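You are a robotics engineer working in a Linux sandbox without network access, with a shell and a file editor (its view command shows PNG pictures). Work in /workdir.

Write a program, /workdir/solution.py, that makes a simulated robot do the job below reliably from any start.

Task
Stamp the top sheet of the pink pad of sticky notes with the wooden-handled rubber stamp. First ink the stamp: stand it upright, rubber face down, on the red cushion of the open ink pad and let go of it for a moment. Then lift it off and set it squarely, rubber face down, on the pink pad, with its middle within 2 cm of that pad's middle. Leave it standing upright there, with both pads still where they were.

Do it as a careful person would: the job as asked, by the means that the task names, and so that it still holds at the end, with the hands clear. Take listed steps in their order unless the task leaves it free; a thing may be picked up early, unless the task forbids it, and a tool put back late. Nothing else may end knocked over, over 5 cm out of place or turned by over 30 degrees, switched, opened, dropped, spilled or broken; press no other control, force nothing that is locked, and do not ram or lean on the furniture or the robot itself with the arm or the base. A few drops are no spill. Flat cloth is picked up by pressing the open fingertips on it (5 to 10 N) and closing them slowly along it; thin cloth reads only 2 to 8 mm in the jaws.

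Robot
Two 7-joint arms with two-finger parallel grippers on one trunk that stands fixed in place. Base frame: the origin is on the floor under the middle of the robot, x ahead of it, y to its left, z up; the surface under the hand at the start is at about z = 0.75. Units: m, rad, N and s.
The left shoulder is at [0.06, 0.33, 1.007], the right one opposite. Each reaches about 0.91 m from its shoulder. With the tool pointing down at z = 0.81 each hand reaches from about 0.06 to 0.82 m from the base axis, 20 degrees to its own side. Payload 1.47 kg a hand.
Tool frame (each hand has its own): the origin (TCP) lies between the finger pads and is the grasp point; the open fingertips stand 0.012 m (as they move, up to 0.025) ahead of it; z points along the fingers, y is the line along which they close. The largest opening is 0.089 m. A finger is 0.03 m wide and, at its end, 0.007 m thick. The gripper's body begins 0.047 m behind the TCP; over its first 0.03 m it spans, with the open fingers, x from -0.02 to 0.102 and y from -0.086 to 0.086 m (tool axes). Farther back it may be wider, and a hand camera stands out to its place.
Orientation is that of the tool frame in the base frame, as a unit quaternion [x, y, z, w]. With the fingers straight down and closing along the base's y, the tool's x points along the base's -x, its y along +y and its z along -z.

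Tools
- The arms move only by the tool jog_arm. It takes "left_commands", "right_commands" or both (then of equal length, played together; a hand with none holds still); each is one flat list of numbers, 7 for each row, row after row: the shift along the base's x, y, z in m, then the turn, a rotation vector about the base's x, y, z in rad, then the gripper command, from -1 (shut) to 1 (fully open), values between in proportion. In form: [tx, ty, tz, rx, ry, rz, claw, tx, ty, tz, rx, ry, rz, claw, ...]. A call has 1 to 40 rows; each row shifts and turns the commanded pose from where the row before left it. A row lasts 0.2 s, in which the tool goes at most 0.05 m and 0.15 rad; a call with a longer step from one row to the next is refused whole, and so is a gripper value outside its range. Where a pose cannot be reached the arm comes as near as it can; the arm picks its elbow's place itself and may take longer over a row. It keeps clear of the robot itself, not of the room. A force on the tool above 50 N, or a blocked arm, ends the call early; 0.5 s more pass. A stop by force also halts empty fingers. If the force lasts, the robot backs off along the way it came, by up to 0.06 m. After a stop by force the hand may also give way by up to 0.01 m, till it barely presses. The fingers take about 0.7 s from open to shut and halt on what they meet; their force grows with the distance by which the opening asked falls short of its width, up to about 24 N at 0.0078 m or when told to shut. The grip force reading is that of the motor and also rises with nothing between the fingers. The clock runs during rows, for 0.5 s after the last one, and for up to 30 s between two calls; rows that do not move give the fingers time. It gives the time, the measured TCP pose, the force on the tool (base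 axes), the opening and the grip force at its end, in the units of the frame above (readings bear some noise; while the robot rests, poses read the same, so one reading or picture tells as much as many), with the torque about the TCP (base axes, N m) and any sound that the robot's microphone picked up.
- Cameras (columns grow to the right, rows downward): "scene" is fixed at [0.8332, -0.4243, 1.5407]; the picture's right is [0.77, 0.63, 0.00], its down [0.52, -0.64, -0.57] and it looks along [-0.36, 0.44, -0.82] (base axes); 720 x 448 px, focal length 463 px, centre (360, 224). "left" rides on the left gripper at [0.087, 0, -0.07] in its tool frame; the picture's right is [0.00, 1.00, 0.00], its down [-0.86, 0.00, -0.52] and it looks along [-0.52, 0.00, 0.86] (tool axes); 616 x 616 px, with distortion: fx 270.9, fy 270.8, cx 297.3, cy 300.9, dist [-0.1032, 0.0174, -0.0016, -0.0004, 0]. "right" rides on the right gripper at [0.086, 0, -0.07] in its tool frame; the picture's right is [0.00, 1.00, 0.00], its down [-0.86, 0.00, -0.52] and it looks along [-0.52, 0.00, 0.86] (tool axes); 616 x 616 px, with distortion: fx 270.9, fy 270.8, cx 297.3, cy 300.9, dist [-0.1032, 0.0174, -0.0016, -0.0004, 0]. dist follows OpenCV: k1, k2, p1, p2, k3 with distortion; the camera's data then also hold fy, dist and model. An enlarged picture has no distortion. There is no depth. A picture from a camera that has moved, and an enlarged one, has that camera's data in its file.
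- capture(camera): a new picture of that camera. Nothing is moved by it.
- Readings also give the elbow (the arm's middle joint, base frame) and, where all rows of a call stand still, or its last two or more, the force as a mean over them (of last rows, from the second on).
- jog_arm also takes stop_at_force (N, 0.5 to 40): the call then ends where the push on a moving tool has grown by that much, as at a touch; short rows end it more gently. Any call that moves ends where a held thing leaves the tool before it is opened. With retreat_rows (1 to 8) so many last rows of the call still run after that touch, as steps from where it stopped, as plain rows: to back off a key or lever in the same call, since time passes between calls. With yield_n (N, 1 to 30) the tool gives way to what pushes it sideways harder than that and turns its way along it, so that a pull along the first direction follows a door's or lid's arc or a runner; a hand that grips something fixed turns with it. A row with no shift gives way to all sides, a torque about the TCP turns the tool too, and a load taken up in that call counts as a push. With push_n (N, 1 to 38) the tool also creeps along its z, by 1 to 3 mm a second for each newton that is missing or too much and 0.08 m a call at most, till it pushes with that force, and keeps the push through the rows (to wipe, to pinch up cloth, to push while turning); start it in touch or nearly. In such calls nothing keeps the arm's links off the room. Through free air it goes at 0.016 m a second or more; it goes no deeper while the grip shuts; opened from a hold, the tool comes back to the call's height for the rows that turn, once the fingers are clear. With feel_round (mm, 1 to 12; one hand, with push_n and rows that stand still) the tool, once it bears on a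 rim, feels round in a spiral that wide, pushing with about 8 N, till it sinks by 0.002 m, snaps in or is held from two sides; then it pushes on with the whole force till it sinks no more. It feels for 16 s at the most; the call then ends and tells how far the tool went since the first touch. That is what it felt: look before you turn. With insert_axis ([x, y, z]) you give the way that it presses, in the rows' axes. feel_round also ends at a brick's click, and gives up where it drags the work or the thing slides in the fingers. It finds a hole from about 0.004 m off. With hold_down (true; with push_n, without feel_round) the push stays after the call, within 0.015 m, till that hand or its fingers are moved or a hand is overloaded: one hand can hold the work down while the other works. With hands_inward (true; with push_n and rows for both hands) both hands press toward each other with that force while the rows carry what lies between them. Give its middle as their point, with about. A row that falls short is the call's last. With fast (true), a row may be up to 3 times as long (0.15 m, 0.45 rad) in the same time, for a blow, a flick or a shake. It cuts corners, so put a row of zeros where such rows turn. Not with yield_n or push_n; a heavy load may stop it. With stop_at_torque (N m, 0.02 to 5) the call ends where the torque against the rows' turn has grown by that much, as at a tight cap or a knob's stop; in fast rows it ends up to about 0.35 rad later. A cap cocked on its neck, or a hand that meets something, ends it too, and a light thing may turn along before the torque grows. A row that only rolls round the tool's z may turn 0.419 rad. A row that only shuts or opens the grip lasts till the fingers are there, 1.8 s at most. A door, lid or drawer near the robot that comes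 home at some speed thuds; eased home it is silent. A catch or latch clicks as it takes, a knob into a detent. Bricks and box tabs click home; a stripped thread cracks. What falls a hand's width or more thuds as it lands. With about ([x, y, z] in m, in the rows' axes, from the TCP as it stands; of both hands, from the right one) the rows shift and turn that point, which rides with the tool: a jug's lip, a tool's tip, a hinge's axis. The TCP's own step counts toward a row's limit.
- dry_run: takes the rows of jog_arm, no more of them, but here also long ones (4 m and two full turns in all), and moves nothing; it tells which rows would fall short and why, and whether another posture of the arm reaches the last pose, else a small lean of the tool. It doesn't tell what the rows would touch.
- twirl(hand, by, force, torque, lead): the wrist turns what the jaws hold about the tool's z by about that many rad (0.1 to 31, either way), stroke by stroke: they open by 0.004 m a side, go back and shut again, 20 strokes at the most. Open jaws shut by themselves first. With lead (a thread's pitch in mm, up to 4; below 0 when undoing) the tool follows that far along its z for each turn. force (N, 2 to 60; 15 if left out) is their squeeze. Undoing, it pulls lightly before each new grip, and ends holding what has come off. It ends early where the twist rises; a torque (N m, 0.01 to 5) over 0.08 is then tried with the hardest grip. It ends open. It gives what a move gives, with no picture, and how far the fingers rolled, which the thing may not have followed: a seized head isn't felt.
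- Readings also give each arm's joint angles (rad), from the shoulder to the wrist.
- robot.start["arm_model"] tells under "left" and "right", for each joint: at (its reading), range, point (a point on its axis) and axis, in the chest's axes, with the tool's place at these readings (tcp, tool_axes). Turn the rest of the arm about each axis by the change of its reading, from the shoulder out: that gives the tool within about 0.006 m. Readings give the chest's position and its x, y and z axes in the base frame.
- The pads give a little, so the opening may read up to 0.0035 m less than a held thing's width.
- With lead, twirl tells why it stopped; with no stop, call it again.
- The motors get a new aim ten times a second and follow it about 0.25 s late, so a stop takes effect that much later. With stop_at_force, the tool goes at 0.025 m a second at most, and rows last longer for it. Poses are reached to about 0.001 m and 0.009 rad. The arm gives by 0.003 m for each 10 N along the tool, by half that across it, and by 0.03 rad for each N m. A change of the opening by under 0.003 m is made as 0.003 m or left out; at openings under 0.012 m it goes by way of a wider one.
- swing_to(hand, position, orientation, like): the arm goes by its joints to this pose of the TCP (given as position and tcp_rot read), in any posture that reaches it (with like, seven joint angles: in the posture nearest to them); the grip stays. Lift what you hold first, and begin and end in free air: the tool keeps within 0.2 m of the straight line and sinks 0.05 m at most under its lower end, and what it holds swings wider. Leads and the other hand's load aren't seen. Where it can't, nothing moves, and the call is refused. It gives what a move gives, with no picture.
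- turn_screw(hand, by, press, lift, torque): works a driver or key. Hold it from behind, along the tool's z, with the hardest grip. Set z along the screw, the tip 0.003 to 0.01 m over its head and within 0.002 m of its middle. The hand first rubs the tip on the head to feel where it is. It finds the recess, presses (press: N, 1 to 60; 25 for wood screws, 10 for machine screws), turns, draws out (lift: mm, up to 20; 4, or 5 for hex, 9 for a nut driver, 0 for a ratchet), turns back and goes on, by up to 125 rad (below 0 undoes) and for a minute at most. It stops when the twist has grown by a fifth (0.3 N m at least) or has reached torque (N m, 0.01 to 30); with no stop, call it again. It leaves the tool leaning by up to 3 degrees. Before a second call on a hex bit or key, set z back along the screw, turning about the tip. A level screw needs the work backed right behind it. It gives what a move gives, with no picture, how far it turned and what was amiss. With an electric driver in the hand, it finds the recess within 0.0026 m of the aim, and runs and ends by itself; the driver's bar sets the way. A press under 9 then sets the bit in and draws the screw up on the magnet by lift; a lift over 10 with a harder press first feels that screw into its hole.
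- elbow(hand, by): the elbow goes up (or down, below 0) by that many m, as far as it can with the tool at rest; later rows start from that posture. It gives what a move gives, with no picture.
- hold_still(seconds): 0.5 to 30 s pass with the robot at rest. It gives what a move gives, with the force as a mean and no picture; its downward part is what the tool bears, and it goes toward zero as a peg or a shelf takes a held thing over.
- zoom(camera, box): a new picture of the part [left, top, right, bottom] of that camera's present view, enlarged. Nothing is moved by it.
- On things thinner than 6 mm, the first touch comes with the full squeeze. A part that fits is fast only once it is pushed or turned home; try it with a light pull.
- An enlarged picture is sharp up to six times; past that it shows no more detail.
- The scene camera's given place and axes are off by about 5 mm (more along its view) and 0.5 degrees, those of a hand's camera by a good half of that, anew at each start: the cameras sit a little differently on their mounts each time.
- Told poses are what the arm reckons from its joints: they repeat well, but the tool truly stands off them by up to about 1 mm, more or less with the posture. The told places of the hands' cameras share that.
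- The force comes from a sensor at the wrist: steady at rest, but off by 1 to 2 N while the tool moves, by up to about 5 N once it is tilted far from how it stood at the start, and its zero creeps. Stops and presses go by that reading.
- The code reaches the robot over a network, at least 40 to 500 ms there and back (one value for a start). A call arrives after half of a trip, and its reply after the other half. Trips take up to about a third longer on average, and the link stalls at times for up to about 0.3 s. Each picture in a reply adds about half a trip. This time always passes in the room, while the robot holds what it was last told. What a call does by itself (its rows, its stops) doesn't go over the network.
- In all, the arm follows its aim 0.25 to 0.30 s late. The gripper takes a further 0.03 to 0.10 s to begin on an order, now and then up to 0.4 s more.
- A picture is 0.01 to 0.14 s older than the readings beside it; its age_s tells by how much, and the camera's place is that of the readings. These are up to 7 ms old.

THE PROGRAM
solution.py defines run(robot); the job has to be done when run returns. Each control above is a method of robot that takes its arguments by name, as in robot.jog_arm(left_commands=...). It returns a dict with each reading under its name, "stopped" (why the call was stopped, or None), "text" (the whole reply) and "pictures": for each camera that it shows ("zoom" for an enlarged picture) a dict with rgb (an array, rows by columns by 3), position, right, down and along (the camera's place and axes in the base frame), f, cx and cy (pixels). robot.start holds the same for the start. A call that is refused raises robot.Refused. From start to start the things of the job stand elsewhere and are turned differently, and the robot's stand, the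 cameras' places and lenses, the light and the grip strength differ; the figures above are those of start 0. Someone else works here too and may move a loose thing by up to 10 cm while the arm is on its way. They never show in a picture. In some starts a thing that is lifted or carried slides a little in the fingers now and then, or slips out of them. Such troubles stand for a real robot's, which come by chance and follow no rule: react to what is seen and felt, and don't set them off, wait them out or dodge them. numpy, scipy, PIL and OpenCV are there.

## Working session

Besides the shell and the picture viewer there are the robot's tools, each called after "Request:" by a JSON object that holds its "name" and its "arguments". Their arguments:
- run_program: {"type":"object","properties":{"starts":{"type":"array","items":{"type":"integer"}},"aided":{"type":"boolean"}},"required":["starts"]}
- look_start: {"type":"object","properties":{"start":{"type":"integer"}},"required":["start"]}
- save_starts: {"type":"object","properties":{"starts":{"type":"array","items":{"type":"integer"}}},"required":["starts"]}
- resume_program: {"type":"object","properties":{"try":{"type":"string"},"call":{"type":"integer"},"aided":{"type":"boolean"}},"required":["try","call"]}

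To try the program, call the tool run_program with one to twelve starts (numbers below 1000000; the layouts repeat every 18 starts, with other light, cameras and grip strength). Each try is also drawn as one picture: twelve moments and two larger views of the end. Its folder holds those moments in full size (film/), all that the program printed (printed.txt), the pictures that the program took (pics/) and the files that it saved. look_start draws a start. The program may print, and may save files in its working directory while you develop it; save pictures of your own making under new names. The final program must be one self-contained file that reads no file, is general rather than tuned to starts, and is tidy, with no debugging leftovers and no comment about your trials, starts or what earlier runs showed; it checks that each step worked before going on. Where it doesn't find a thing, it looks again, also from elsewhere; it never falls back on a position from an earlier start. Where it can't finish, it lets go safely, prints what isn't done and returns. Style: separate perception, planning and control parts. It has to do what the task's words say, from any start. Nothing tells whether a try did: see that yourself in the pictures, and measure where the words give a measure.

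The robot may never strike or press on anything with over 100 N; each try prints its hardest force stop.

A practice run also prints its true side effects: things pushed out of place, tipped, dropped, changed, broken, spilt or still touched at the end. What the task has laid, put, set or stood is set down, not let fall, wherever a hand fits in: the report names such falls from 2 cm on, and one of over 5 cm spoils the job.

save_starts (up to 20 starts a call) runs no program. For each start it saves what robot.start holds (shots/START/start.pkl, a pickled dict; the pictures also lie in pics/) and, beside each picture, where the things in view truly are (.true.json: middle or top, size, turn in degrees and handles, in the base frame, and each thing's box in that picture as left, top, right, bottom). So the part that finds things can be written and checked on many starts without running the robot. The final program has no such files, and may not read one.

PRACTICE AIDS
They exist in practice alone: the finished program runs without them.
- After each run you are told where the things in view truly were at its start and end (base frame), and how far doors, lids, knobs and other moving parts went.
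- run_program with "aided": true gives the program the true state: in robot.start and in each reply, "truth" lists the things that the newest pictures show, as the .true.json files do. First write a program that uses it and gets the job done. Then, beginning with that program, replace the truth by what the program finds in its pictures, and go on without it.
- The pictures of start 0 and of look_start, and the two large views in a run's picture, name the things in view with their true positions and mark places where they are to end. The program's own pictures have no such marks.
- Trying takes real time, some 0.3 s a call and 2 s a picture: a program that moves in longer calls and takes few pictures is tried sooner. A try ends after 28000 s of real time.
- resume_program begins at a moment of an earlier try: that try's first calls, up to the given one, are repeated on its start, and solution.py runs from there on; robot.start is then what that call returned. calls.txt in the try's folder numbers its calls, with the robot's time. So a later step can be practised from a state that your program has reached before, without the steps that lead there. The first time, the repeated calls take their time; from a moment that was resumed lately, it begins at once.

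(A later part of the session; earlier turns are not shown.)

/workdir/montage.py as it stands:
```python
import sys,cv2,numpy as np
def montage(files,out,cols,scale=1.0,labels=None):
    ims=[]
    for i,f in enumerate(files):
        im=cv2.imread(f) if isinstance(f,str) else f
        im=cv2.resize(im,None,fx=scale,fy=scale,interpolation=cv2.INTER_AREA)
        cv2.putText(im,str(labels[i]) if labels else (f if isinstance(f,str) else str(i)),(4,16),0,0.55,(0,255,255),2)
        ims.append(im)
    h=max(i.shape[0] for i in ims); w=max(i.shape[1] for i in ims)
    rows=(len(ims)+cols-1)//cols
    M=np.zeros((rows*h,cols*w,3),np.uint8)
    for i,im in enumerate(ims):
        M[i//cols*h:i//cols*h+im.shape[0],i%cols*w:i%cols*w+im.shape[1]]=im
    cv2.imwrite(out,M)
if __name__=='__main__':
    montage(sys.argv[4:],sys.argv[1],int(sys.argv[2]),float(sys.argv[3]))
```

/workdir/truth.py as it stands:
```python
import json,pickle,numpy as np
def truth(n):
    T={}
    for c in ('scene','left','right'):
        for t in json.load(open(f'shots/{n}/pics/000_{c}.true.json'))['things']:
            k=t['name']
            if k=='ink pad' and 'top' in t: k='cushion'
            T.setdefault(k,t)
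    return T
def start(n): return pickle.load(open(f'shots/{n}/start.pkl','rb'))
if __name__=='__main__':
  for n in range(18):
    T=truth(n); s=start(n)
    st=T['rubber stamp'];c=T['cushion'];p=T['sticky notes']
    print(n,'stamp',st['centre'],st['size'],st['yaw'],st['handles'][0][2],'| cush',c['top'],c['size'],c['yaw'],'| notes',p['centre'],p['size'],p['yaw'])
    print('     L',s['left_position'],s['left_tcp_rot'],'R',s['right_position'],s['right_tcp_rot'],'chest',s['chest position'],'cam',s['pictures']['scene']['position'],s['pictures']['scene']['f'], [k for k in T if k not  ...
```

Request:
{"name": "run_program", "arguments": {"starts": [0], "aided": true}}

```text
start 0: the program ran to its end; ended at 16 s after 21 calls; force stops 0; side effects: none; picture: runs/002_start0/film.png
truly, at the start (base frame, m): rubber stamp middle [0.581, -0.066, 0.789], turned -85.0 degrees; ink pad top [0.535, 0.1, 0.764], turned -45.0 degrees; sticky notes middle [0.769, -0.144, 0.755], turned -160.0 degrees; marker pen middle [0.515, -0.162, 0.759], turned -86.0 degrees; ink pad middle [0.561, 0.126, 0.758], turned -45.0 degrees; order card middle [0.718, 0.165, 0.75], its own corners [[0.685, 0.231, 0.75], [0.676, 0.104, 0.75], [0.751, 0.099, 0.75], [0.76, 0.226, 0.75]], 100% lying open
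truly, at the end (base frame, m): rubber stamp middle [0.581, -0.066, 0.789], turned -85.0 degrees; ink pad top [0.535, 0.1, 0.764], turned -45.0 degrees; sticky notes middle [0.769, -0.144, 0.755], turned -160.0 degrees; marker pen middle [0.515, -0.162, 0.759], turned -86.0 degrees; ink pad middle [0.561, 0.126, 0.758], turned -45.0 degrees; order card middle [0.718, 0.165, 0.75], its own corners [[0.685, 0.231, 0.75], [0.676, 0.104, 0.75], [0.751, 0.099, 0.75], [0.76, 0.226, 0.75]], 100% lying open
5, -0.09, -0.03]
right_opening: 0.0889
right_finger_force: 0.0
right_joint angles: [-0.368, 0.621, 0.827, 2.066, -1.176, 0.396, -2.262]
right_elbow: [0.2598, -0.3661, 1.2249]
right joints allow a turn about the tool's z of: [6.283, -0.873]
chest position: [0.0001, 0.0001, 1.0071]
chest axes: [[1.0, 0.0, 0.0], [0.0, 1.0, 0.0], [0.0, 0.0, 1.0]]
DRY {'stopped': None, 'text': 'every row is in reach', 'every row is in reach': '', 'truth': [{'name': 'rubber stamp', 'centre': [0.581, -0.066, 0.789], 'size': [0.062, 0.032, 0.078], 'yaw': -85.0, 'tilt': 0, 'foot_top_z': [0.75, 0.828], 'handles': [[0.581, -0.066, 0.811]]}, {'name': 'ink pad', 'top': [0.535, 0.1, 0.764], 'size': [0.096, 0.058], 'yaw': -45.0}, {'name': 'sticky notes', 'centre': [0.769, -0.144, 0.755], 'size': [0.076, 0.076, 0.01], 'yaw': -160.0, 'tilt': 0, 'foot_top_z': [0.75, 0.76]}, {'name': 'marker pen', 'centre': [0.515, -0.162, 0.759], 'size': [0.135, 0.02, 0.018], 'yaw': -86.0, 'tilt': 0, 'foot_top_z': [0.75, 0.768]}, {'name': 'ink pad', 'centre': [0.561, 0.126, 0.758], 'size': [0.11, 0.144, 0.016], 'yaw': -45.0, 'tilt': 0, 'foot_top_z': [0.75, 0.766]}, {'name': 'order card', 'centre': [0.718, 0.165, 0.75], 'corners': [[0.76, 0.226, 0.75], [0.685, 0.231, 0.75], [0.676, 0.104, 0.75], [0.751, 0.099, 0.75]], 'top_z':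 0.75, 'own_corners': [[0.685, 0.231, 0.75], [0.676, 0.104, 0.75], [0.751, 0.099, 0.75], [0.76, 0.226, 0.75]], 'lies_open': 1.0}], 'pictures': {}}
{'stopped': None, 'time': 15.5, 'left_position': [0.4275, 0.1772, 1.0547], 'left_tcp_rot': [0.0, 1.0, 0.0, 0.0], 'left_contact_force': [-0.3, -0.2, -0.3], 'left_moment': [0.04, -0.05, 0.0], 'left_opening': 0.0889, 'left_finger_force': 0.1, 'left_joint angles': [0.686, -0.286, -0.253, 2.073, -0.072, 1.346, -2.683], 'left_elbow': [0.0418, 0.3617, 1.302], 'right_position': [0.5313, -0.0894, 0.9291], 'right_tcp_rot': [-0.211, 0.953, 0.047, 0.213], 'right_contact_force': [0.0, -0.1, -0.4], 'right_moment': [0.02, -0.03, 0.01], 'right_opening': 0.0889, 'right_finger_force': 0.0, 'right_joint angles': [-1.054, 0.286, 1.538, 2.288, -0.653, 0.473, -2.627], 'right_elbow': [0.1469, -0.3772, 1.2882], "right joints allow a turn about the tool's z of": [6.109, -0.698], 'chest position': [0.0001, 0.0001, 1.0071], 'chest axes': [[1.0, 0.0, 0.0], [0.0, 1.0, 0.0], [0.0, 0.0, 1.0]], 'pictures': []}
right hand would fall short: row 1 (row 1: joint 7 at its end (1 is at the shoulder); short by 0.199 m and 0.0 rad; no clear posture reaches the last pose from here)
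```

```bash
cd /workdir/runs/002_start0; ls . pics film; cat calls.txt | cut -c1-200; grep -v "^DRY\|^left\|^chest\|^\[" printed.txt | cut -c1-900 | head -120
```

```text
.:
calls.txt
film
film.png
pics
printed.txt
solution.py

film:
00_0s.png
01_0s.png
02_5s.png
03_5s.png
04_5s.png
05_5s.png
06_12s.png
07_12s.png
08_12s.png
09_12s.png
10_16s.png
11_16s.png

pics:
000_left.json
000_left.png
000_right.json
000_right.png
000_scene.json
000_scene.png
001_zoom.json
001_zoom.png
004_right.json
004_right.png
005_zoom.json
005_zoom.png
008_zoom.json
008_zoom.png
013_zoom.json
013_zoom.png
017_zoom.json
017_zoom.png
1 0.1 s zoom
2 0.3 s dry_run
3 2.4 s jog_arm
4 2.5 s capture
5 2.7 s zoom
6 2.9 s dry_run
7 4.0 s jog_arm
8 4.2 s zoom
9 4.3 s dry_run
10 5.4 s jog_arm
11 6.9 s jog_arm
12 7.0 s zoom
13 7.2 s dry_run
14 8.1 s jog_arm
15 9.7 s hold_still
16 9.8 s zoom
17 12.2 s jog_arm
18 13.7 s jog_arm
19 13.8 s dry_run
20 15.5 s jog_arm
21 15.6 s dry_run
{'stopped': None, 'text': '5.60 times; it has an f, cx and cy of its own', '5.60 times; it has an f, cx and cy of its own': '', 'pictures': {'zoom': {'position': array([ 0.8332, -0.4243,  1.5407]), 'right': array([0.7739, 0.6333, 0.    ]), 'down': array([ 0.5198, -0.6352, -0.5713]), 'along': array([-0.3618,  0.4421, -0.8208]), 'f': 2594.8, 'cx': 270.4, 'cy': 16.8, 'age_s': 0.037, 'rgb': (448, 720, 3)}}}
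{'stopped': None, 'time': 2.4, 'left_position': [0.4276, 0.1772, 1.0547], 'left_tcp_rot': [0.0, 1.0, 0.0, 0.0], 'left_contact_force': [-0.1, 0.1, -0.1], 'left_moment': [-0.01, -0.02, 0.0], 'left_opening': 0.0889, 'left_finger_force': 0.0, 'left_joint angles': [0.686, -0.286, -0.253, 2.073, -0.072, 1.346, -2.683], 'left_elbow': [0.0418, 0.3617, 1.302], 'right_position': [0.5311, -0.0886, 0.9281], 'right_tcp_rot': [-0.211, 0.953, 0.047, 0.21], 'right_contact_force': [-0.5, 0.1, -1.6], 'right_moment': [0.01, -0.15, -0.01], 'right_opening': 0.0889, 'right_finger_force': 0.1, 'right_joint angles': [-1.04, 0.36, 1.539, 2.272, -0.763, 0.52, -2.553], 'right_elbow': [0.1582, -0.394, 1.2812], "right joints allow a turn about the tool's z of": [6.109, -0.698], 'chest position': [0.0001, 0.0001, 1.0071], 'chest axes': [[1.0, 0.0001, 0.0], [-0.0001, 1.0, 0.0], [0.0, 0.0, 1.0]], 'pictures': []}
time: 2.4
right_position: [0.5311, -0.0886, 0.9281]
right_tcp_rot: [-0.211, 0.953, 0.047, 0.21]
right_contact_force: [-0.5, 0.1, -1.6]
right_moment: [0.01, -0.15, -0.01]
right_opening: 0.0889
right_finger_force: 0.1
right_joint angles: [-1.04, 0.36, 1.539, 2.272, -0.763, 0.52, -2.553]
right_elbow: [0.1582, -0.394, 1.2812]
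right joints allow a turn about the tool's z of: [6.109, -0.698]
taken
2.99 times; it has an f, cx and cy of its own
{'stopped': None, 'time': 4.0, 'left_position': [0.4276, 0.1774, 1.0547], 'left_tcp_rot': [0.0, 1.0, 0.0, 0.0], 'left_contact_force': [-0.1, -0.1, 0.1], 'left_moment': [0.01, -0.02, 0.0], 'left_opening': 0.0889, 'left_finger_force': 0.0, 'left_joint angles': [0.686, -0.286, -0.253, 2.073, -0.072, 1.346, -2.683], 'left_elbow': [0.0418, 0.3617, 1.302], 'right_position': [0.5586, -0.0782, 0.8655], 'right_tcp_rot': [-0.212, 0.953, 0.045, 0.213], 'right_contact_force': [-0.1, -0.1, 0.0], 'right_moment': [-0.01, -0.03, -0.01], 'right_opening': 0.0889, 'right_finger_force': 0.1, 'right_joint angles': [-0.586, 0.461, 1.051, 2.187, -0.988, 0.426, -2.395], 'right_elbow': [0.213, -0.3771, 1.258], "right joints allow a turn about the tool's z of": [6.283, -0.698], 'chest position': [0.0001, 0.0001, 1.0071], 'chest axes': [[1.0, 0.0001, 0.0], [-0.0001, 1.0, 0.0001], [0.0, -0.0001, 1.0]], 'pictures': 
{'stopped': None, 'time': 5.4, 'left_position': [0.4275, 0.1772, 1.0547], 'left_tcp_rot': [0.0, 1.0, 0.0, 0.0], 'left_contact_force': [-0.1, -0.1, -0.1], 'left_moment': [0.02, -0.03, 0.0], 'left_opening': 0.0889, 'left_finger_force': 0.1, 'left_joint angles': [0.686, -0.286, -0.253, 2.073, -0.073, 1.346, -2.683], 'left_elbow': [0.0418, 0.3617, 1.302], 'right_position': [0.5811, -0.0652, 0.8105], 'right_tcp_rot': [-0.212, 0.953, 0.048, 0.211], 'right_contact_force': [-0.4, 0.3, -0.1], 'right_moment': [-0.04, -0.06, -0.02], 'right_opening': 0.0889, 'right_finger_force': 0.1, 'right_joint angles': [-0.375, 0.627, 0.833, 2.066, -1.189, 0.396, -2.255], 'right_elbow': [0.261, -0.3671, 1.224], "right joints allow a turn about the tool's z of": [6.283, -0.873], 'chest position': [0.0001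, 0.0001, 1.0071], 'chest axes': [[1.0, 0.0, 0.0], [0.0, 1.0, 0.0], [0.0, 0.0, 1.0]], 'pictures': []}
time: 6.9
right_position: [0.5809, -0.0653, 0.8107]
right_tcp_rot: [-0.212, 0.953, 0.049, 0.212]
right_contact_force: [-0.3, 0.3, 0.0]
right_mean force: [-0.31, 0.31, -0.06]
right_moment: [-0.05, -0.05, -0.02]
right_opening: 0.0311
right_finger_force: 24.1
right_joint angles: [-0.375, 0.625, 0.831, 2.066, -1.19, 0.394, -2.253]
right_elbow: [0.2599, -0.3669, 1.2242]
right joints allow a turn about the tool's z of: [6.283, -0.873]
{'stopped': None, 'time': 8.1, 'left_position': [0.4275, 0.1772, 1.0547], 'left_tcp_rot': [0.0, 1.0, 0.0, 0.0], 'left_contact_force': [-0.4, -0.2, -0.1], 'left_moment': [0.03, -0.06, 0.01], 'left_opening': 0.0889, 'left_finger_force': 0.0, 'left_joint angles': [0.686, -0.286, -0.253, 2.073, -0.072, 1.346, -2.683], 'left_elbow': [0.0418, 0.3617, 1.302], 'right_position': [0.5808, -0.0662, 0.842], 'right_tcp_rot': [-0.211, 0.954, 0.047, 0.21], 'right_contact_force': [-0.1, -0.4, -0.7], 'right_moment': [0.04, -0.06, 0.02], 'right_opening': 0.0311, 'right_finger_force': 24.0, 'right_joint angles': [-0.445, 0.569, 0.923, 2.08, -1.07, 0.442, -2.349], 'right_elbow': [0.2449, -0.3721, 1.237], "right joints allow a turn about the tool's z of": [6.283, -0.698], 'chest position': [0.0001, 0.0001, 1.0071], 'chest axes': [[1.0, 0.0, 0.0], [0.0, 1.0, 0.0], [0.0, 0.0, 1.0]], 'pictures': []}
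time: 9.7
right_position: [0.5808, -0.0658, 0.8417]
right_tcp_rot: [-0.211, 0.954, 0.047, 0.21]
right_contact_force: [-0.1, 0.5, -0.5]
right_mean force: [-0.06, 0.49, -0.57]
right_moment: [-0.07, -0.02, -0.04]
right_opening: 0.0311
right_finger_force: 24.3
right_joint angles: [-0.443, 0.571, 0.923, 2.08, -1.07, 0.442, -2.349]
right_elbow: [0.2449, -0.372, 1.2359]
time: 12.2
right_position: [0.581, -0.0653, 0.8106]
right_tcp_rot: [-0.212, 0.953, 0.047, 0.209]
right_contact_force: [-0.3, 0.6, 0.2]
right_moment: [-0.01, -0.09, -0.03]
right_opening: 0.0311
right_finger_force: 23.7
right_joint angles: [-0.368, 0.621, 0.827, 2.066, -1.176, 0.396, -2.262]
right_elbow: [0.2598, -0.3661, 1.2249]
right joints allow a turn about the tool's z of: [6.283, -0.873]
stopped in row 4 (right hand): the force on the tool changed by as much as was asked; the commanded pose now lies on the row's line, as far along as the tool got
time: 13.7
right_position: [0.5809, -0.0656, 0.8104]
right_tcp_rot: [-0.211, 0.954, 0.047, 0.209]
right_contact_force: [-0.4, 0.4, -0.4]
right_mean force: [-0.35, 0.44, -0.34]
right_moment: [-0.05, -0.09, -0.03]
right_opening: 0.0889
right_finger_force: 0.0
right_joint angles: [-0.368, 0.621, 0.827, 2.066, -1.176, 0.396, -2.262]
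right_elbow: [0.2598, -0.3661, 1.2249]
right joints allow a turn about the tool's z of: [6.283, -0.873]
{'stopped': None, 'time': 15.5, 'left_position': [0.4275, 0.1772, 1.0547], 'left_tcp_rot': [0.0, 1.0, 0.0, 0.0], 'left_contact_force': [-0.3, -0.2, -0.3], 'left_moment': [0.04, -0.05, 0.0], 'left_opening': 0.0889, 'left_finger_force': 0.1, 'left_joint angles': [0.686, -0.286, -0.253, 2.073, -0.072, 1.346, -2.683], 'left_elbow': [0.0418, 0.3617, 1.302], 'right_position': [0.5313, -0.0894, 0.9291], 'right_tcp_rot': [-0.211, 0.953, 0.047, 0.213], 'right_contact_force': [0.0, -0.1, -0.4], 'right_moment': [0.02, -0.03, 0.01], 'right_opening': 0.0889, 'right_finger_force': 0.0, 'right_joint angles': [-1.054, 0.286, 1.538, 2.288, -0.653, 0.473, -2.627], 'right_elbow': [0.1469, -0.3772, 1.2882], "right joints allow a turn about the tool's z of": [6.109, -0.698], 'chest position': [0.0001, 0.0001, 1.0071], 'chest axes': [[1.0, 0.0, 0.0], [0.0, 1.0, 0.0], [0.0, 0.0, 1.0]], 'pictures': []}
right hand would fall short: row 1 (row 1: joint 7 at its end (1 is at the shoulder); short by 0.199 m and 0.0 rad; no clear posture reaches the last pose from here)
```

View /workdir/runs/002_start0/film.png

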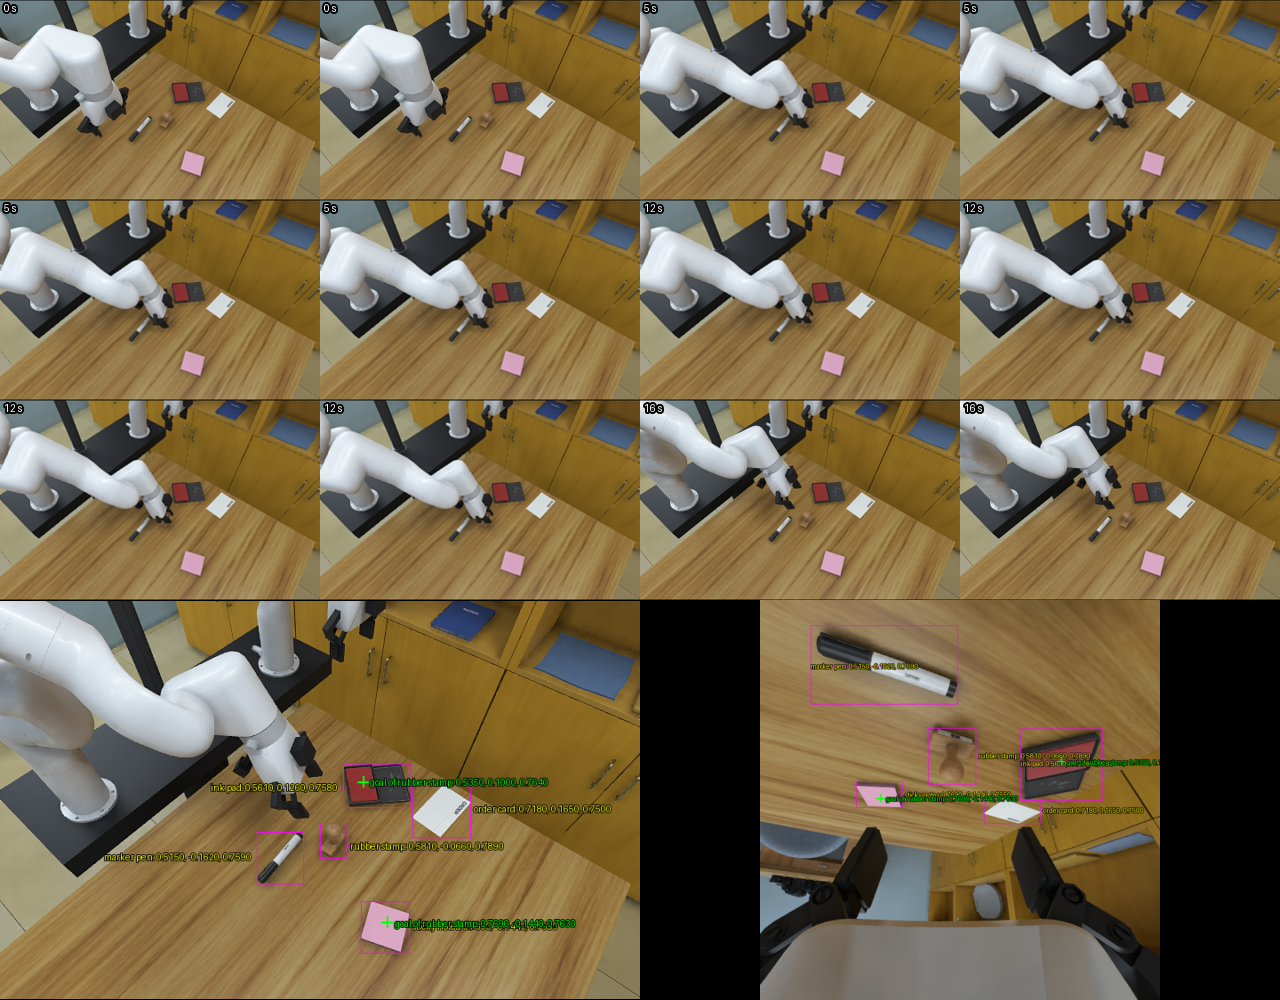

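```bash
cd /workdir; p=runs/002_start0/pics; python3 montage.py pics/m.png 3 0.9 $p/001_zoom.png $p/017_zoom.png $p/004_right.png $p/005_zoom.png $p/008_zoom.png $p/013_zoom.png; cat $p/005_zoom.json $p/004_right.json
```

```text
{"position": [0.4325, -0.1348, 0.9546], "right": [-0.4242, 0.9056, 0.0004], "down": [0.5071, 0.2372, 0.8286], "along": [0.7502, 0.3518, -0.5599], "f": 809.5, "cx": 299.2, "cy": 310.0, "age_s": 0.023}{"position": [0.4324, -0.1348, 0.9545], "right": [-0.4241, 0.9056, 0.0003], "down": [0.5073, 0.2373, 0.8285], "along": [0.7502, 0.3515, -0.5601], "f": 270.9, "cx": 297.3, "cy": 300.9, "fy": 270.8, "dist": [-0.1032, 0.0174, -0.0016, -0.0004, 0], "model": "radial", "age_s": 0.021}
```

View /workdir/pics/m.png

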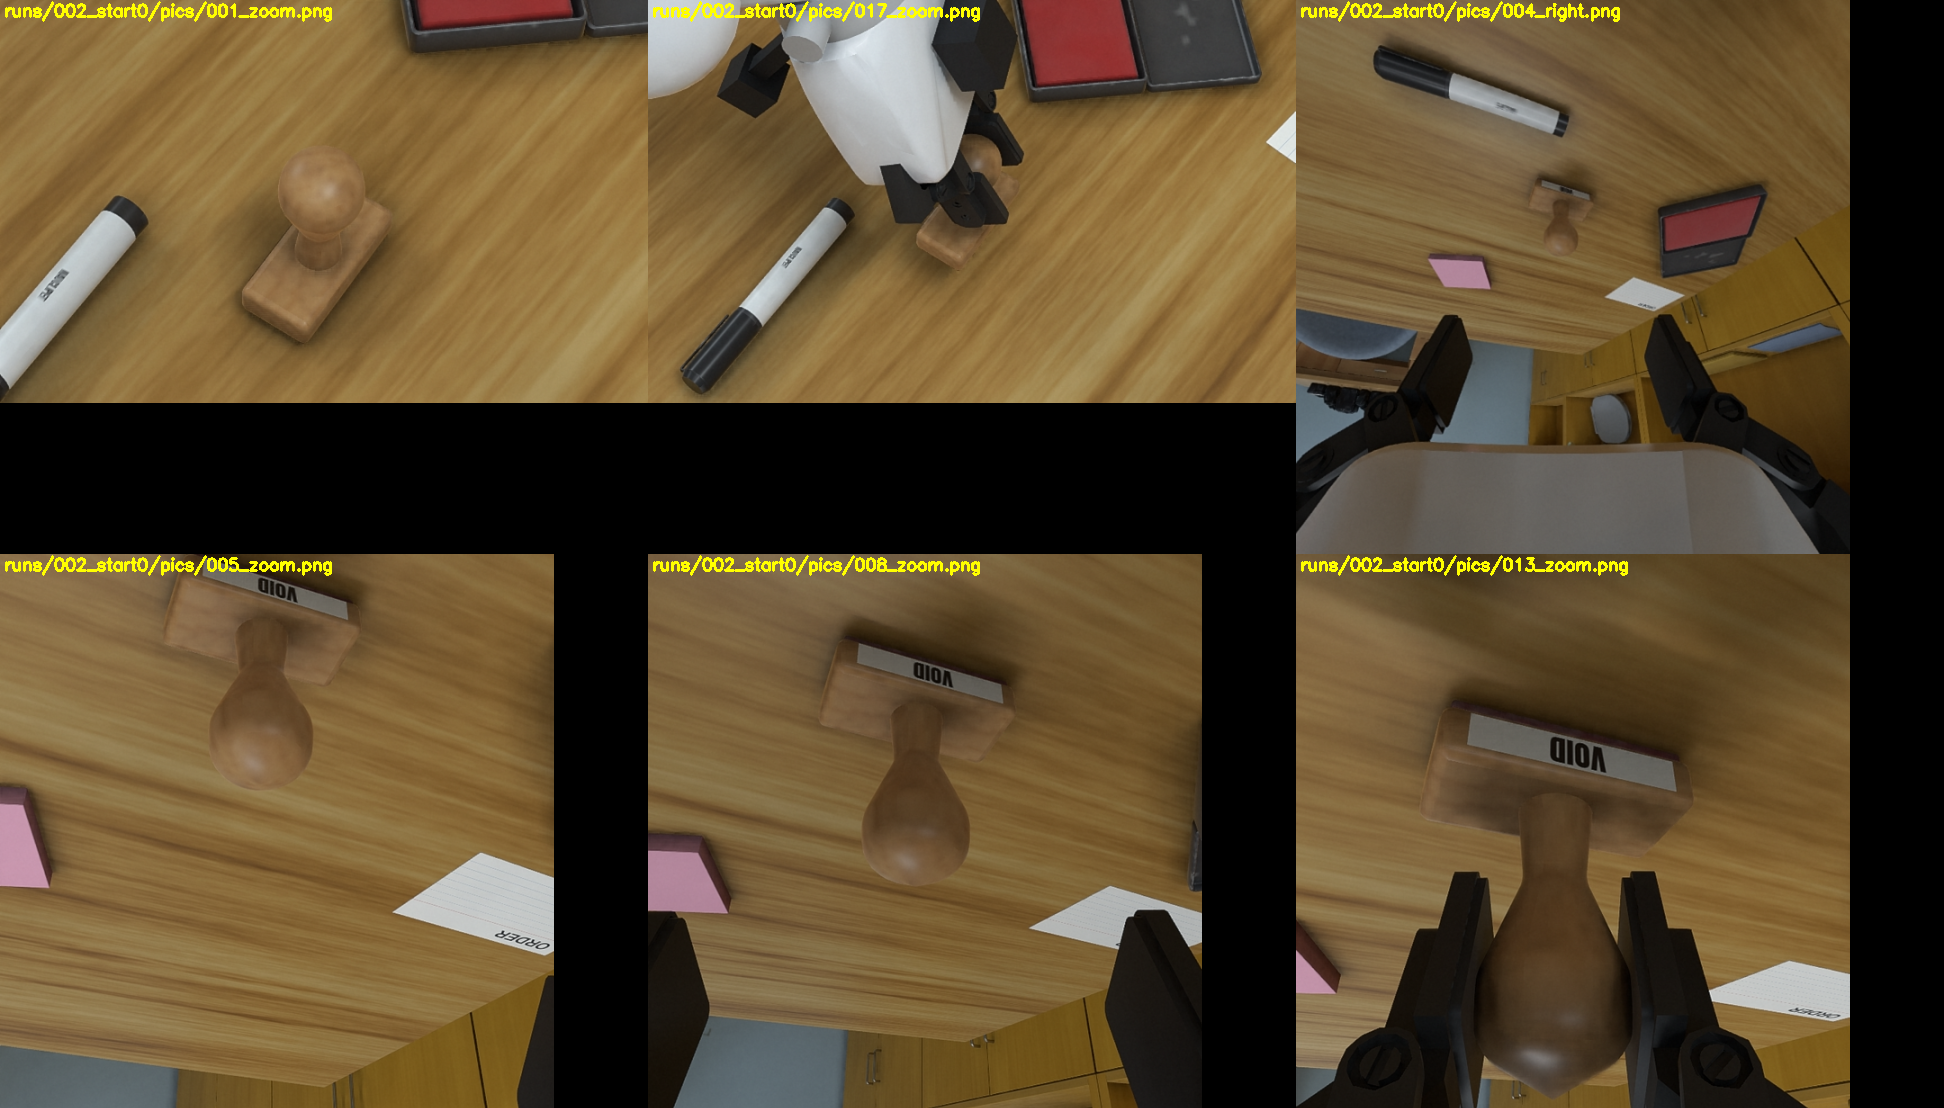

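```bash
cd /workdir; cat > col.py <<'E'
import cv2,numpy as np,json
from montage import montage
def score(rgb,sig=1.0):
    im=cv2.GaussianBlur(rgb.astype(np.float32),(0,0),sig)+2
    L=np.log(im)
    a=L[...,0]-L[...,1]; b=L[...,1]-L[...,2]; l=L[...,1]
    wood=(a>0.12)&(a<0.6)&(b>0.25)&(b<1.0)
    F=np.stack([a[wood],b[wood]],1)
    w=np.ones(len(F),bool)
    for _ in range(5):
        A=np.c_[np.ones(len(F)),F[:,1]]
        c=np.linalg.lstsq(A[w],F[w,0],rcond=None)[0]
        r=F[:,0]-A@c; s=1.48*np.median(np.abs(r)); w=np.abs(r)<2.5*s
    return a-c[0]-c[1]*b,c,s
ims=[]
p='runs/002_start0/pics/'
for f in [p+'001_zoom.png',p+'004_right.png',p+'008_zoom.png',p+'013_zoom.png']+[f'shots/{n}/pics/000_scene.png' for n in (0,4,5,13,15)]:
    rgb=cv2.imread(f)[...,::-1]
    r,c,s=score(rgb); print(f,c,s)
    ims.append(cv2.applyColorMap(np.clip(128+r*800,0,255).astype(np.uint8),cv2.COLORMAP_JET)[:448])
montage(ims,'pics/m.png',3,0.85)
E
python3 col.py
```

```text
runs/002_start0/pics/001_zoom.png [-0.13983233  0.64421582] 0.012984085266478583
runs/002_start0/pics/004_right.png [0.09103007 0.2705955 ] 0.023319455888103354
runs/002_start0/pics/008_zoom.png [0.12693184 0.20999502] 0.029892060899390536
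runs/002_start0/pics/013_zoom.png [0.13905933 0.20336178] 0.02809330852254223
shots/0/pics/000_scene.png [0.10170293 0.21622063] 0.031243168761079958
shots/4/pics/000_scene.png [0.10037219 0.28550028] 0.01960430039148453
shots/5/pics/000_scene.png [0.06419619 0.27845299] 0.019655983171420664
shots/13/pics/000_scene.png [0.03904656 0.33748207] 0.018644500916037705
shots/15/pics/000_scene.png [0.05593103 0.23265189] 0.022131583017670434
```

View /workdir/pics/m.png

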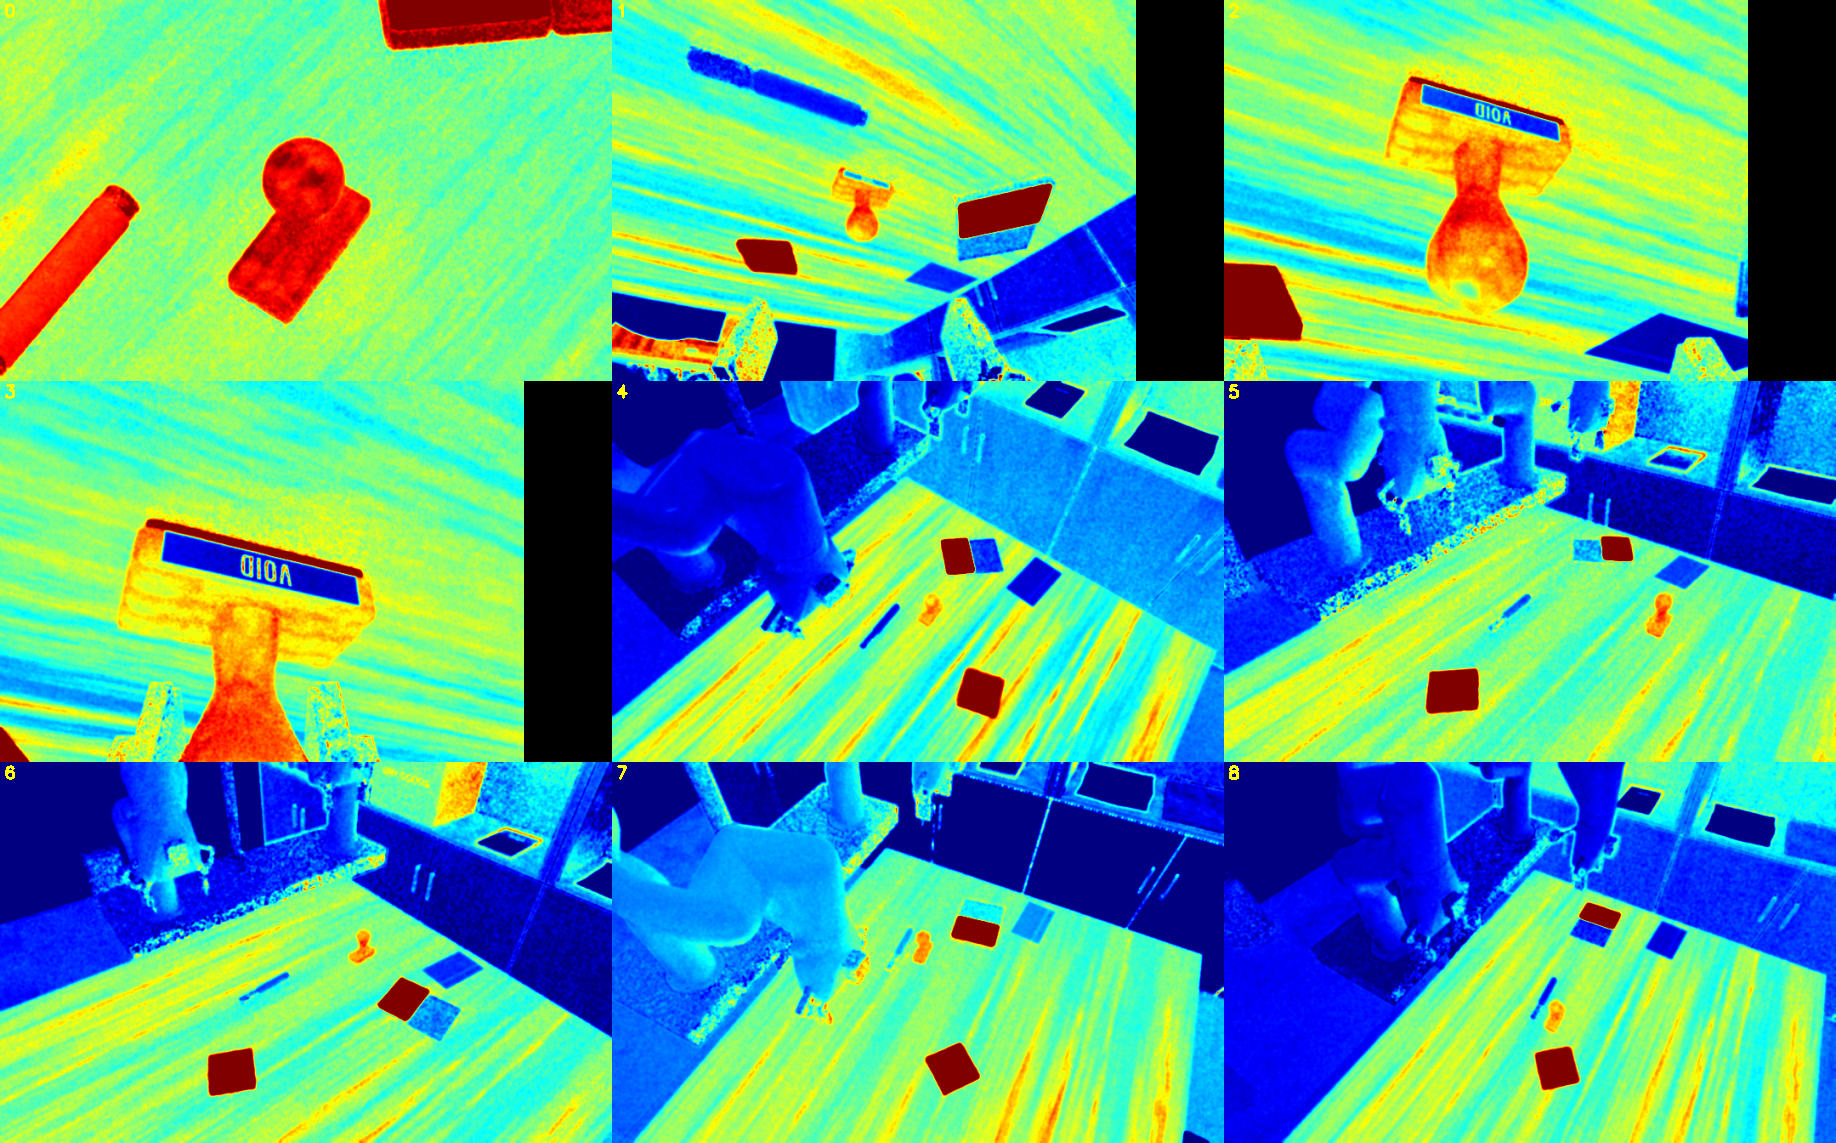

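```bash
cd /workdir; cat > col2.py <<'E'
import cv2,numpy as np,json
from truth import *
import matplotlib
E
python3 col2.py; python3 -c "import sklearn" ; python3 -c "import numba"; cat > col2.py <<'E'
import cv2,numpy as np,json
from truth import *
from montage import montage
def proj(cam,P):
    d=np.asarray(P)-cam['position']; z=d@cam['along']; x=d@cam['right']/z; y=d@cam['down']/z
    if 'dist' in cam:
        k1,k2,p1,p2,k3=cam['dist']; r=x*x+y*y; g=1+k1*r+k2*r*r
        x,y=x*g+2*p1*x*y+p2*(r+2*x*x), y*g+p1*(r+2*y*y)+2*p2*x*y
    return np.stack([cam['cx']+cam['f']*x,cam['cy']+cam.get('fy',cam['f'])*y],-1)
ims=[]
for n in range(18):
    T=truth(n); s=start(n)
    for c in ('scene','right'):
        cam=s['pictures'][c]
        L=np.log(cv2.GaussianBlur(cam['rgb'].astype(np.float32),(0,0),1.0)+2)
        a=L[...,0]-L[...,1]; b=L[...,1]-L[...,2]
        def at(P):
            uv=np.round(proj(cam,P)).astype(int).reshape(-1,2)
            ok=(uv[:,0]>=0)&(uv[:,1]>=0)&(uv[:,0]<a.shape[1])&(uv[:,1]<a.shape[0]); uv=uv[ok]
            return np.c_[a[uv[:,1],uv[:,0]],b[uv[:,1],uv[:,0]],L[uv[:,1],uv[:,0],1]]
        g=np.stack(np.meshgrid(np.arange(.42,.85,.003),np.arange(-.45,.05,.003),[.75]),-1).reshape(-1,3)
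        F=at(g); m=np.median(F,0); F=F[(np.abs(F-m)<[.15,.2,.6]).all(1)]
        for _ in range(3):
            m=F.mean(0); C=np.cov(F.T); d=np.einsum('ij,jk,ik->i',F-m,np.linalg.inv(C),F-m); F=F[d<14]
        w,v=np.linalg.eigh(C[:2,:2])
        k=at(T['rubber stamp']['handles'][0]); 
        print(n,c,'table',m.round(2),'slope',round(v[0,1]/v[1,1],2),'sd',np.sqrt(w).round(3),'knob',(k-m).round(2),'cush',(at(T['cushion']['top'])-m).round(2),'pink',(at(T['sticky notes']['centre'])-m).round(2))
        r=a-m[0]-0.65*(b-m[1])
        if c=='scene': ims.append(cv2.applyColorMap(np.clip(128+r*800,0,255).astype(np.uint8),cv2.COLORMAP_JET))
montage(ims[:12],'pics/m.png',4,0.65)
E
python3 col2.py
```

```text
0 scene table [0.22 0.54 4.79] slope 0.59 sd [0.014 0.063] knob [[-0.   -0.18  0.08]] cush [[ 0.78 -0.52 -0.8 ]] pink [[ 0.04 -0.68  0.36]]
0 right table [0.22 0.47 4.65] slope 0.36 sd [0.022 0.105] knob [[ 0.06 -0.08 -0.09]] cush [[ 0.59 -0.47 -0.65]] pink [[ 0.06 -0.61  0.31]]
1 scene table [0.23 0.5  4.7 ] slope 0.49 sd [0.015 0.058] knob [[ 0.   -0.18  0.03]] cush [[ 0.9  -0.45 -0.99]] pink [[ 0.04 -0.63  0.32]]
1 right table [0.23 0.49 4.59] slope 0.33 sd [0.02  0.098] knob [[ 0.03 -0.08 -0.08]] cush [[ 0.5  -0.49 -0.58]] pink [[ 0.06 -0.62  0.3 ]]
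2 scene table [0.24 0.58 4.62] slope 0.43 sd [0.014 0.069] knob [[-0.01 -0.22  0.07]] cush [[ 0.77 -0.54 -0.91]] pink [[ 0.04 -0.69  0.36]]
2 right table [0.21 0.49 4.58] slope 0.34 sd [0.019 0.089] knob [[ 0.06 -0.07 -0.07]] cush [[ 0.75 -0.46 -0.84]] pink [[ 0.06 -0.61  0.3 ]]
3 scene table [0.19 0.41 4.77] slope 0.36 sd [0.017 0.06 ] knob [[ 0.04 -0.07 -0.07]] cush [[ 0.72 -0.4  -0.83]] pink [[ 0.07 -0.54  0.27]]
3 right table [0.2  0.48 4.73] slope 0.31 sd [0.017 0.085] knob [[-0.08 -0.25 -1.43]] cush [[ 0.48 -0.48 -0.5 ]] pink [[ 0.05 -0.6   0.3 ]]
4 scene table [0.3  0.71 4.48] slope 0.44 sd [0.009 0.069] knob [[-0.01 -0.27  0.15]] cush [[ 0.35 -0.63 -0.31]] pink [[ 0.04 -0.79  0.31]]
4 right table [0.26 0.59 4.52] slope 0.28 sd [0.016 0.096] knob [[-0.25 -0.49 -1.75]] cush [[ 0.38 -0.54 -0.38]] pink [[ 0.06 -0.69  0.33]]
5 scene table [0.23 0.59 4.43] slope 0.36 sd [0.014 0.069] knob [[-0.01 -0.23  0.15]] cush [[ 0.66 -0.59 -0.63]] pink [[ 0.05 -0.73  0.36]]
5 right table [0.22 0.57 4.51] slope 0.27 sd [0.017 0.104] knob [[ 0.04 -0.1  -0.07]] cush [[ 0.41 -0.53 -0.37]] pink [[ 0.05 -0.67  0.36]]
6 scene table [0.21 0.5  4.55] slope 0.45 sd [0.015 0.049] knob [[ 0.01 -0.18 -0.02]] cush [[ 0.79 -0.49 -0.84]] pink [[ 0.06 -0.65  0.36]]
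6 right table [0.23 0.47 4.57] slope 0.26 sd [0.016 0.099] knob [[ 0.06 -0.05 -0.05]] cush [[ 0.56 -0.46 -0.59]] pink [[ 0.06 -0.6   0.32]]
7 scene table [0.2  0.51 4.54] slope 0.41 sd [0.015 0.063] knob [[ 0.01 -0.14  0.06]] cush [[ 0.77 -0.47 -0.92]] pink [[ 0.05 -0.64  0.31]]
7 right table [0.23 0.47 4.55] slope 0.26 sd [0.017 0.081] knob [[-0.22 -0.37 -1.62]] cush [[ 0.81 -0.44 -0.91]] pink [[ 0.06 -0.58  0.33]]
8 scene table [0.21 0.58 4.58] slope 0.46 sd [0.012 0.063] knob [[ 0.04 -0.14 -0.08]] cush [[ 0.61 -0.59 -0.63]] pink [[ 0.04 -0.72  0.35]]
8 right table [0.21 0.51 4.64] slope 0.33 sd [0.016 0.06 ] knob [[-0.08 -0.34 -1.25]] cush [[ 0.48 -0.5  -0.51]] pink [[ 0.05 -0.64  0.34]]
9 scene table [0.25 0.53 4.65] slope 0.27 sd [0.019 0.087] knob [[ 0.02 -0.03 -0.15]] cush [[ 0.72 -0.46 -0.74]] pink [[ 0.05 -0.61  0.29]]
9 right table [0.29 0.61 4.72] slope 0.29 sd [0.018 0.101] knob [] cush [[ 0.46 -0.53 -0.43]] pink [[ 0.03 -0.66  0.33]]
10 scene table [0.19 0.49 4.63] slope 0.31 sd [0.017 0.075] knob [[ 0.07 -0.   -0.26]] cush [[ 0.71 -0.45 -0.73]] pink [[ 0.05 -0.59  0.34]]
10 right table [0.14 0.44 4.83] slope 0.27 sd [0.018 0.087] knob [[ 0.04 -0.11  0.02]] cush [[ 0.5  -0.48 -0.48]] pink [[ 0.06 -0.6   0.32]]
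11 scene table [0.21 0.51 4.71] slope 0.77 sd [0.018 0.044] knob [[ 0.08 -0.03 -0.27]] cush [[ 0.75 -0.5  -0.86]] pink [[ 0.06 -0.64  0.28]]
11 right table [0.3  0.59 4.67] slope 0.37 sd [0.021 0.107] knob [[-0.01 -0.19  0.13]] cush [] pink [[ 0.04 -0.65  0.28]]
12 scene table [0.27 0.53 4.59] slope 0.41 sd [0.018 0.058] knob [[-0.   -0.23  0.1 ]] cush [[ 0.66 -0.52 -0.69]] pink [[ 0.04 -0.67  0.37]]
12 right table [0.22 0.53 4.58] slope 0.31 sd [0.018 0.106] knob [[ 0.02 -0.16  0.  ]] cush [] pink [[ 0.05 -0.65  0.33]]
13 scene table [0.25 0.62 4.52] slope 0.39 sd [0.013 0.073] knob [[ 0.04 -0.06 -0.18]] cush [[ 0.72 -0.54 -0.74]] pink [[ 0.05 -0.72  0.37]]
13 right table [0.26 0.56 4.56] slope 0.28 sd [0.017 0.103] knob [[-0.02 -0.23  0.16]] cush [[ 0.43 -0.51 -0.44]] pink [[ 0.05 -0.65  0.35]]
14 scene table [0.28 0.65 4.66] slope 0.5 sd [0.01  0.064] knob [[ 0.03 -0.16 -0.14]] cush [[ 0.5  -0.61 -0.51]] pink [[ 0.03 -0.75  0.37]]
14 right table [0.27 0.54 4.66] slope 0.27 sd [0.019 0.09 ] knob [[ 0.05 -0.07 -0.11]] cush [[ 0.52 -0.48 -0.57]] pink [[ 0.05 -0.61  0.31]]
15 scene table [0.19 0.59 4.6 ] slope 0.42 sd [0.011 0.067] knob [[ 0.01 -0.19  0.02]] cush [[ 0.63 -0.58 -0.68]] pink [[ 0.04 -0.72  0.37]]
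15 right table [0.19 0.57 4.47] slope 0.27 sd [0.017 0.094] knob [[ 0.05 -0.12 -0.1 ]] cush [[ 0.39 -0.55 -0.42]] pink [[ 0.06 -0.67  0.34]]
16 scene table [0.19 0.47 4.48] slope 0.65 sd [0.013 0.039] knob [[-0.   -0.22  0.1 ]] cush [[ 0.82 -0.52 -0.88]] pink [[ 0.04 -0.66  0.37]]
16 right table [0.21 0.45 4.54] slope 0.23 sd [0.016 0.087] knob [[-0.23 -0.42 -1.42]] cush [[ 0.59 -0.47 -0.68]] pink [[ 0.06 -0.6   0.31]]
17 scene table [0.24 0.61 4.64] slope 0.49 sd [0.011 0.05 ] knob [[ 0.   -0.23  0.12]] cush [[ 0.75 -0.53 -0.82]] pink [[ 0.05 -0.69  0.34]]
17 right table [0.18 0.52 4.58] slope 0.27 sd [0.017 0.101] knob [[ 0.04 -0.1   0.01]] cush [[ 0.51 -0.5  -0.57]] pink [[-0.05 -0.48 -1.28]]Traceback (most recent call last):
  File "/workdir/col2.py", line 3, in <module>
    import matplotlib
ModuleNotFoundError: No module named 'matplotlib'
Traceback (most recent call last):
  File "<string>", line 1, in <module>
    import sklearn
ModuleNotFoundError: No module named 'sklearn'
Traceback (most recent call last):
  File "<string>", line 1, in <module>
    import numba
ModuleNotFoundError: No module named 'numba'
```

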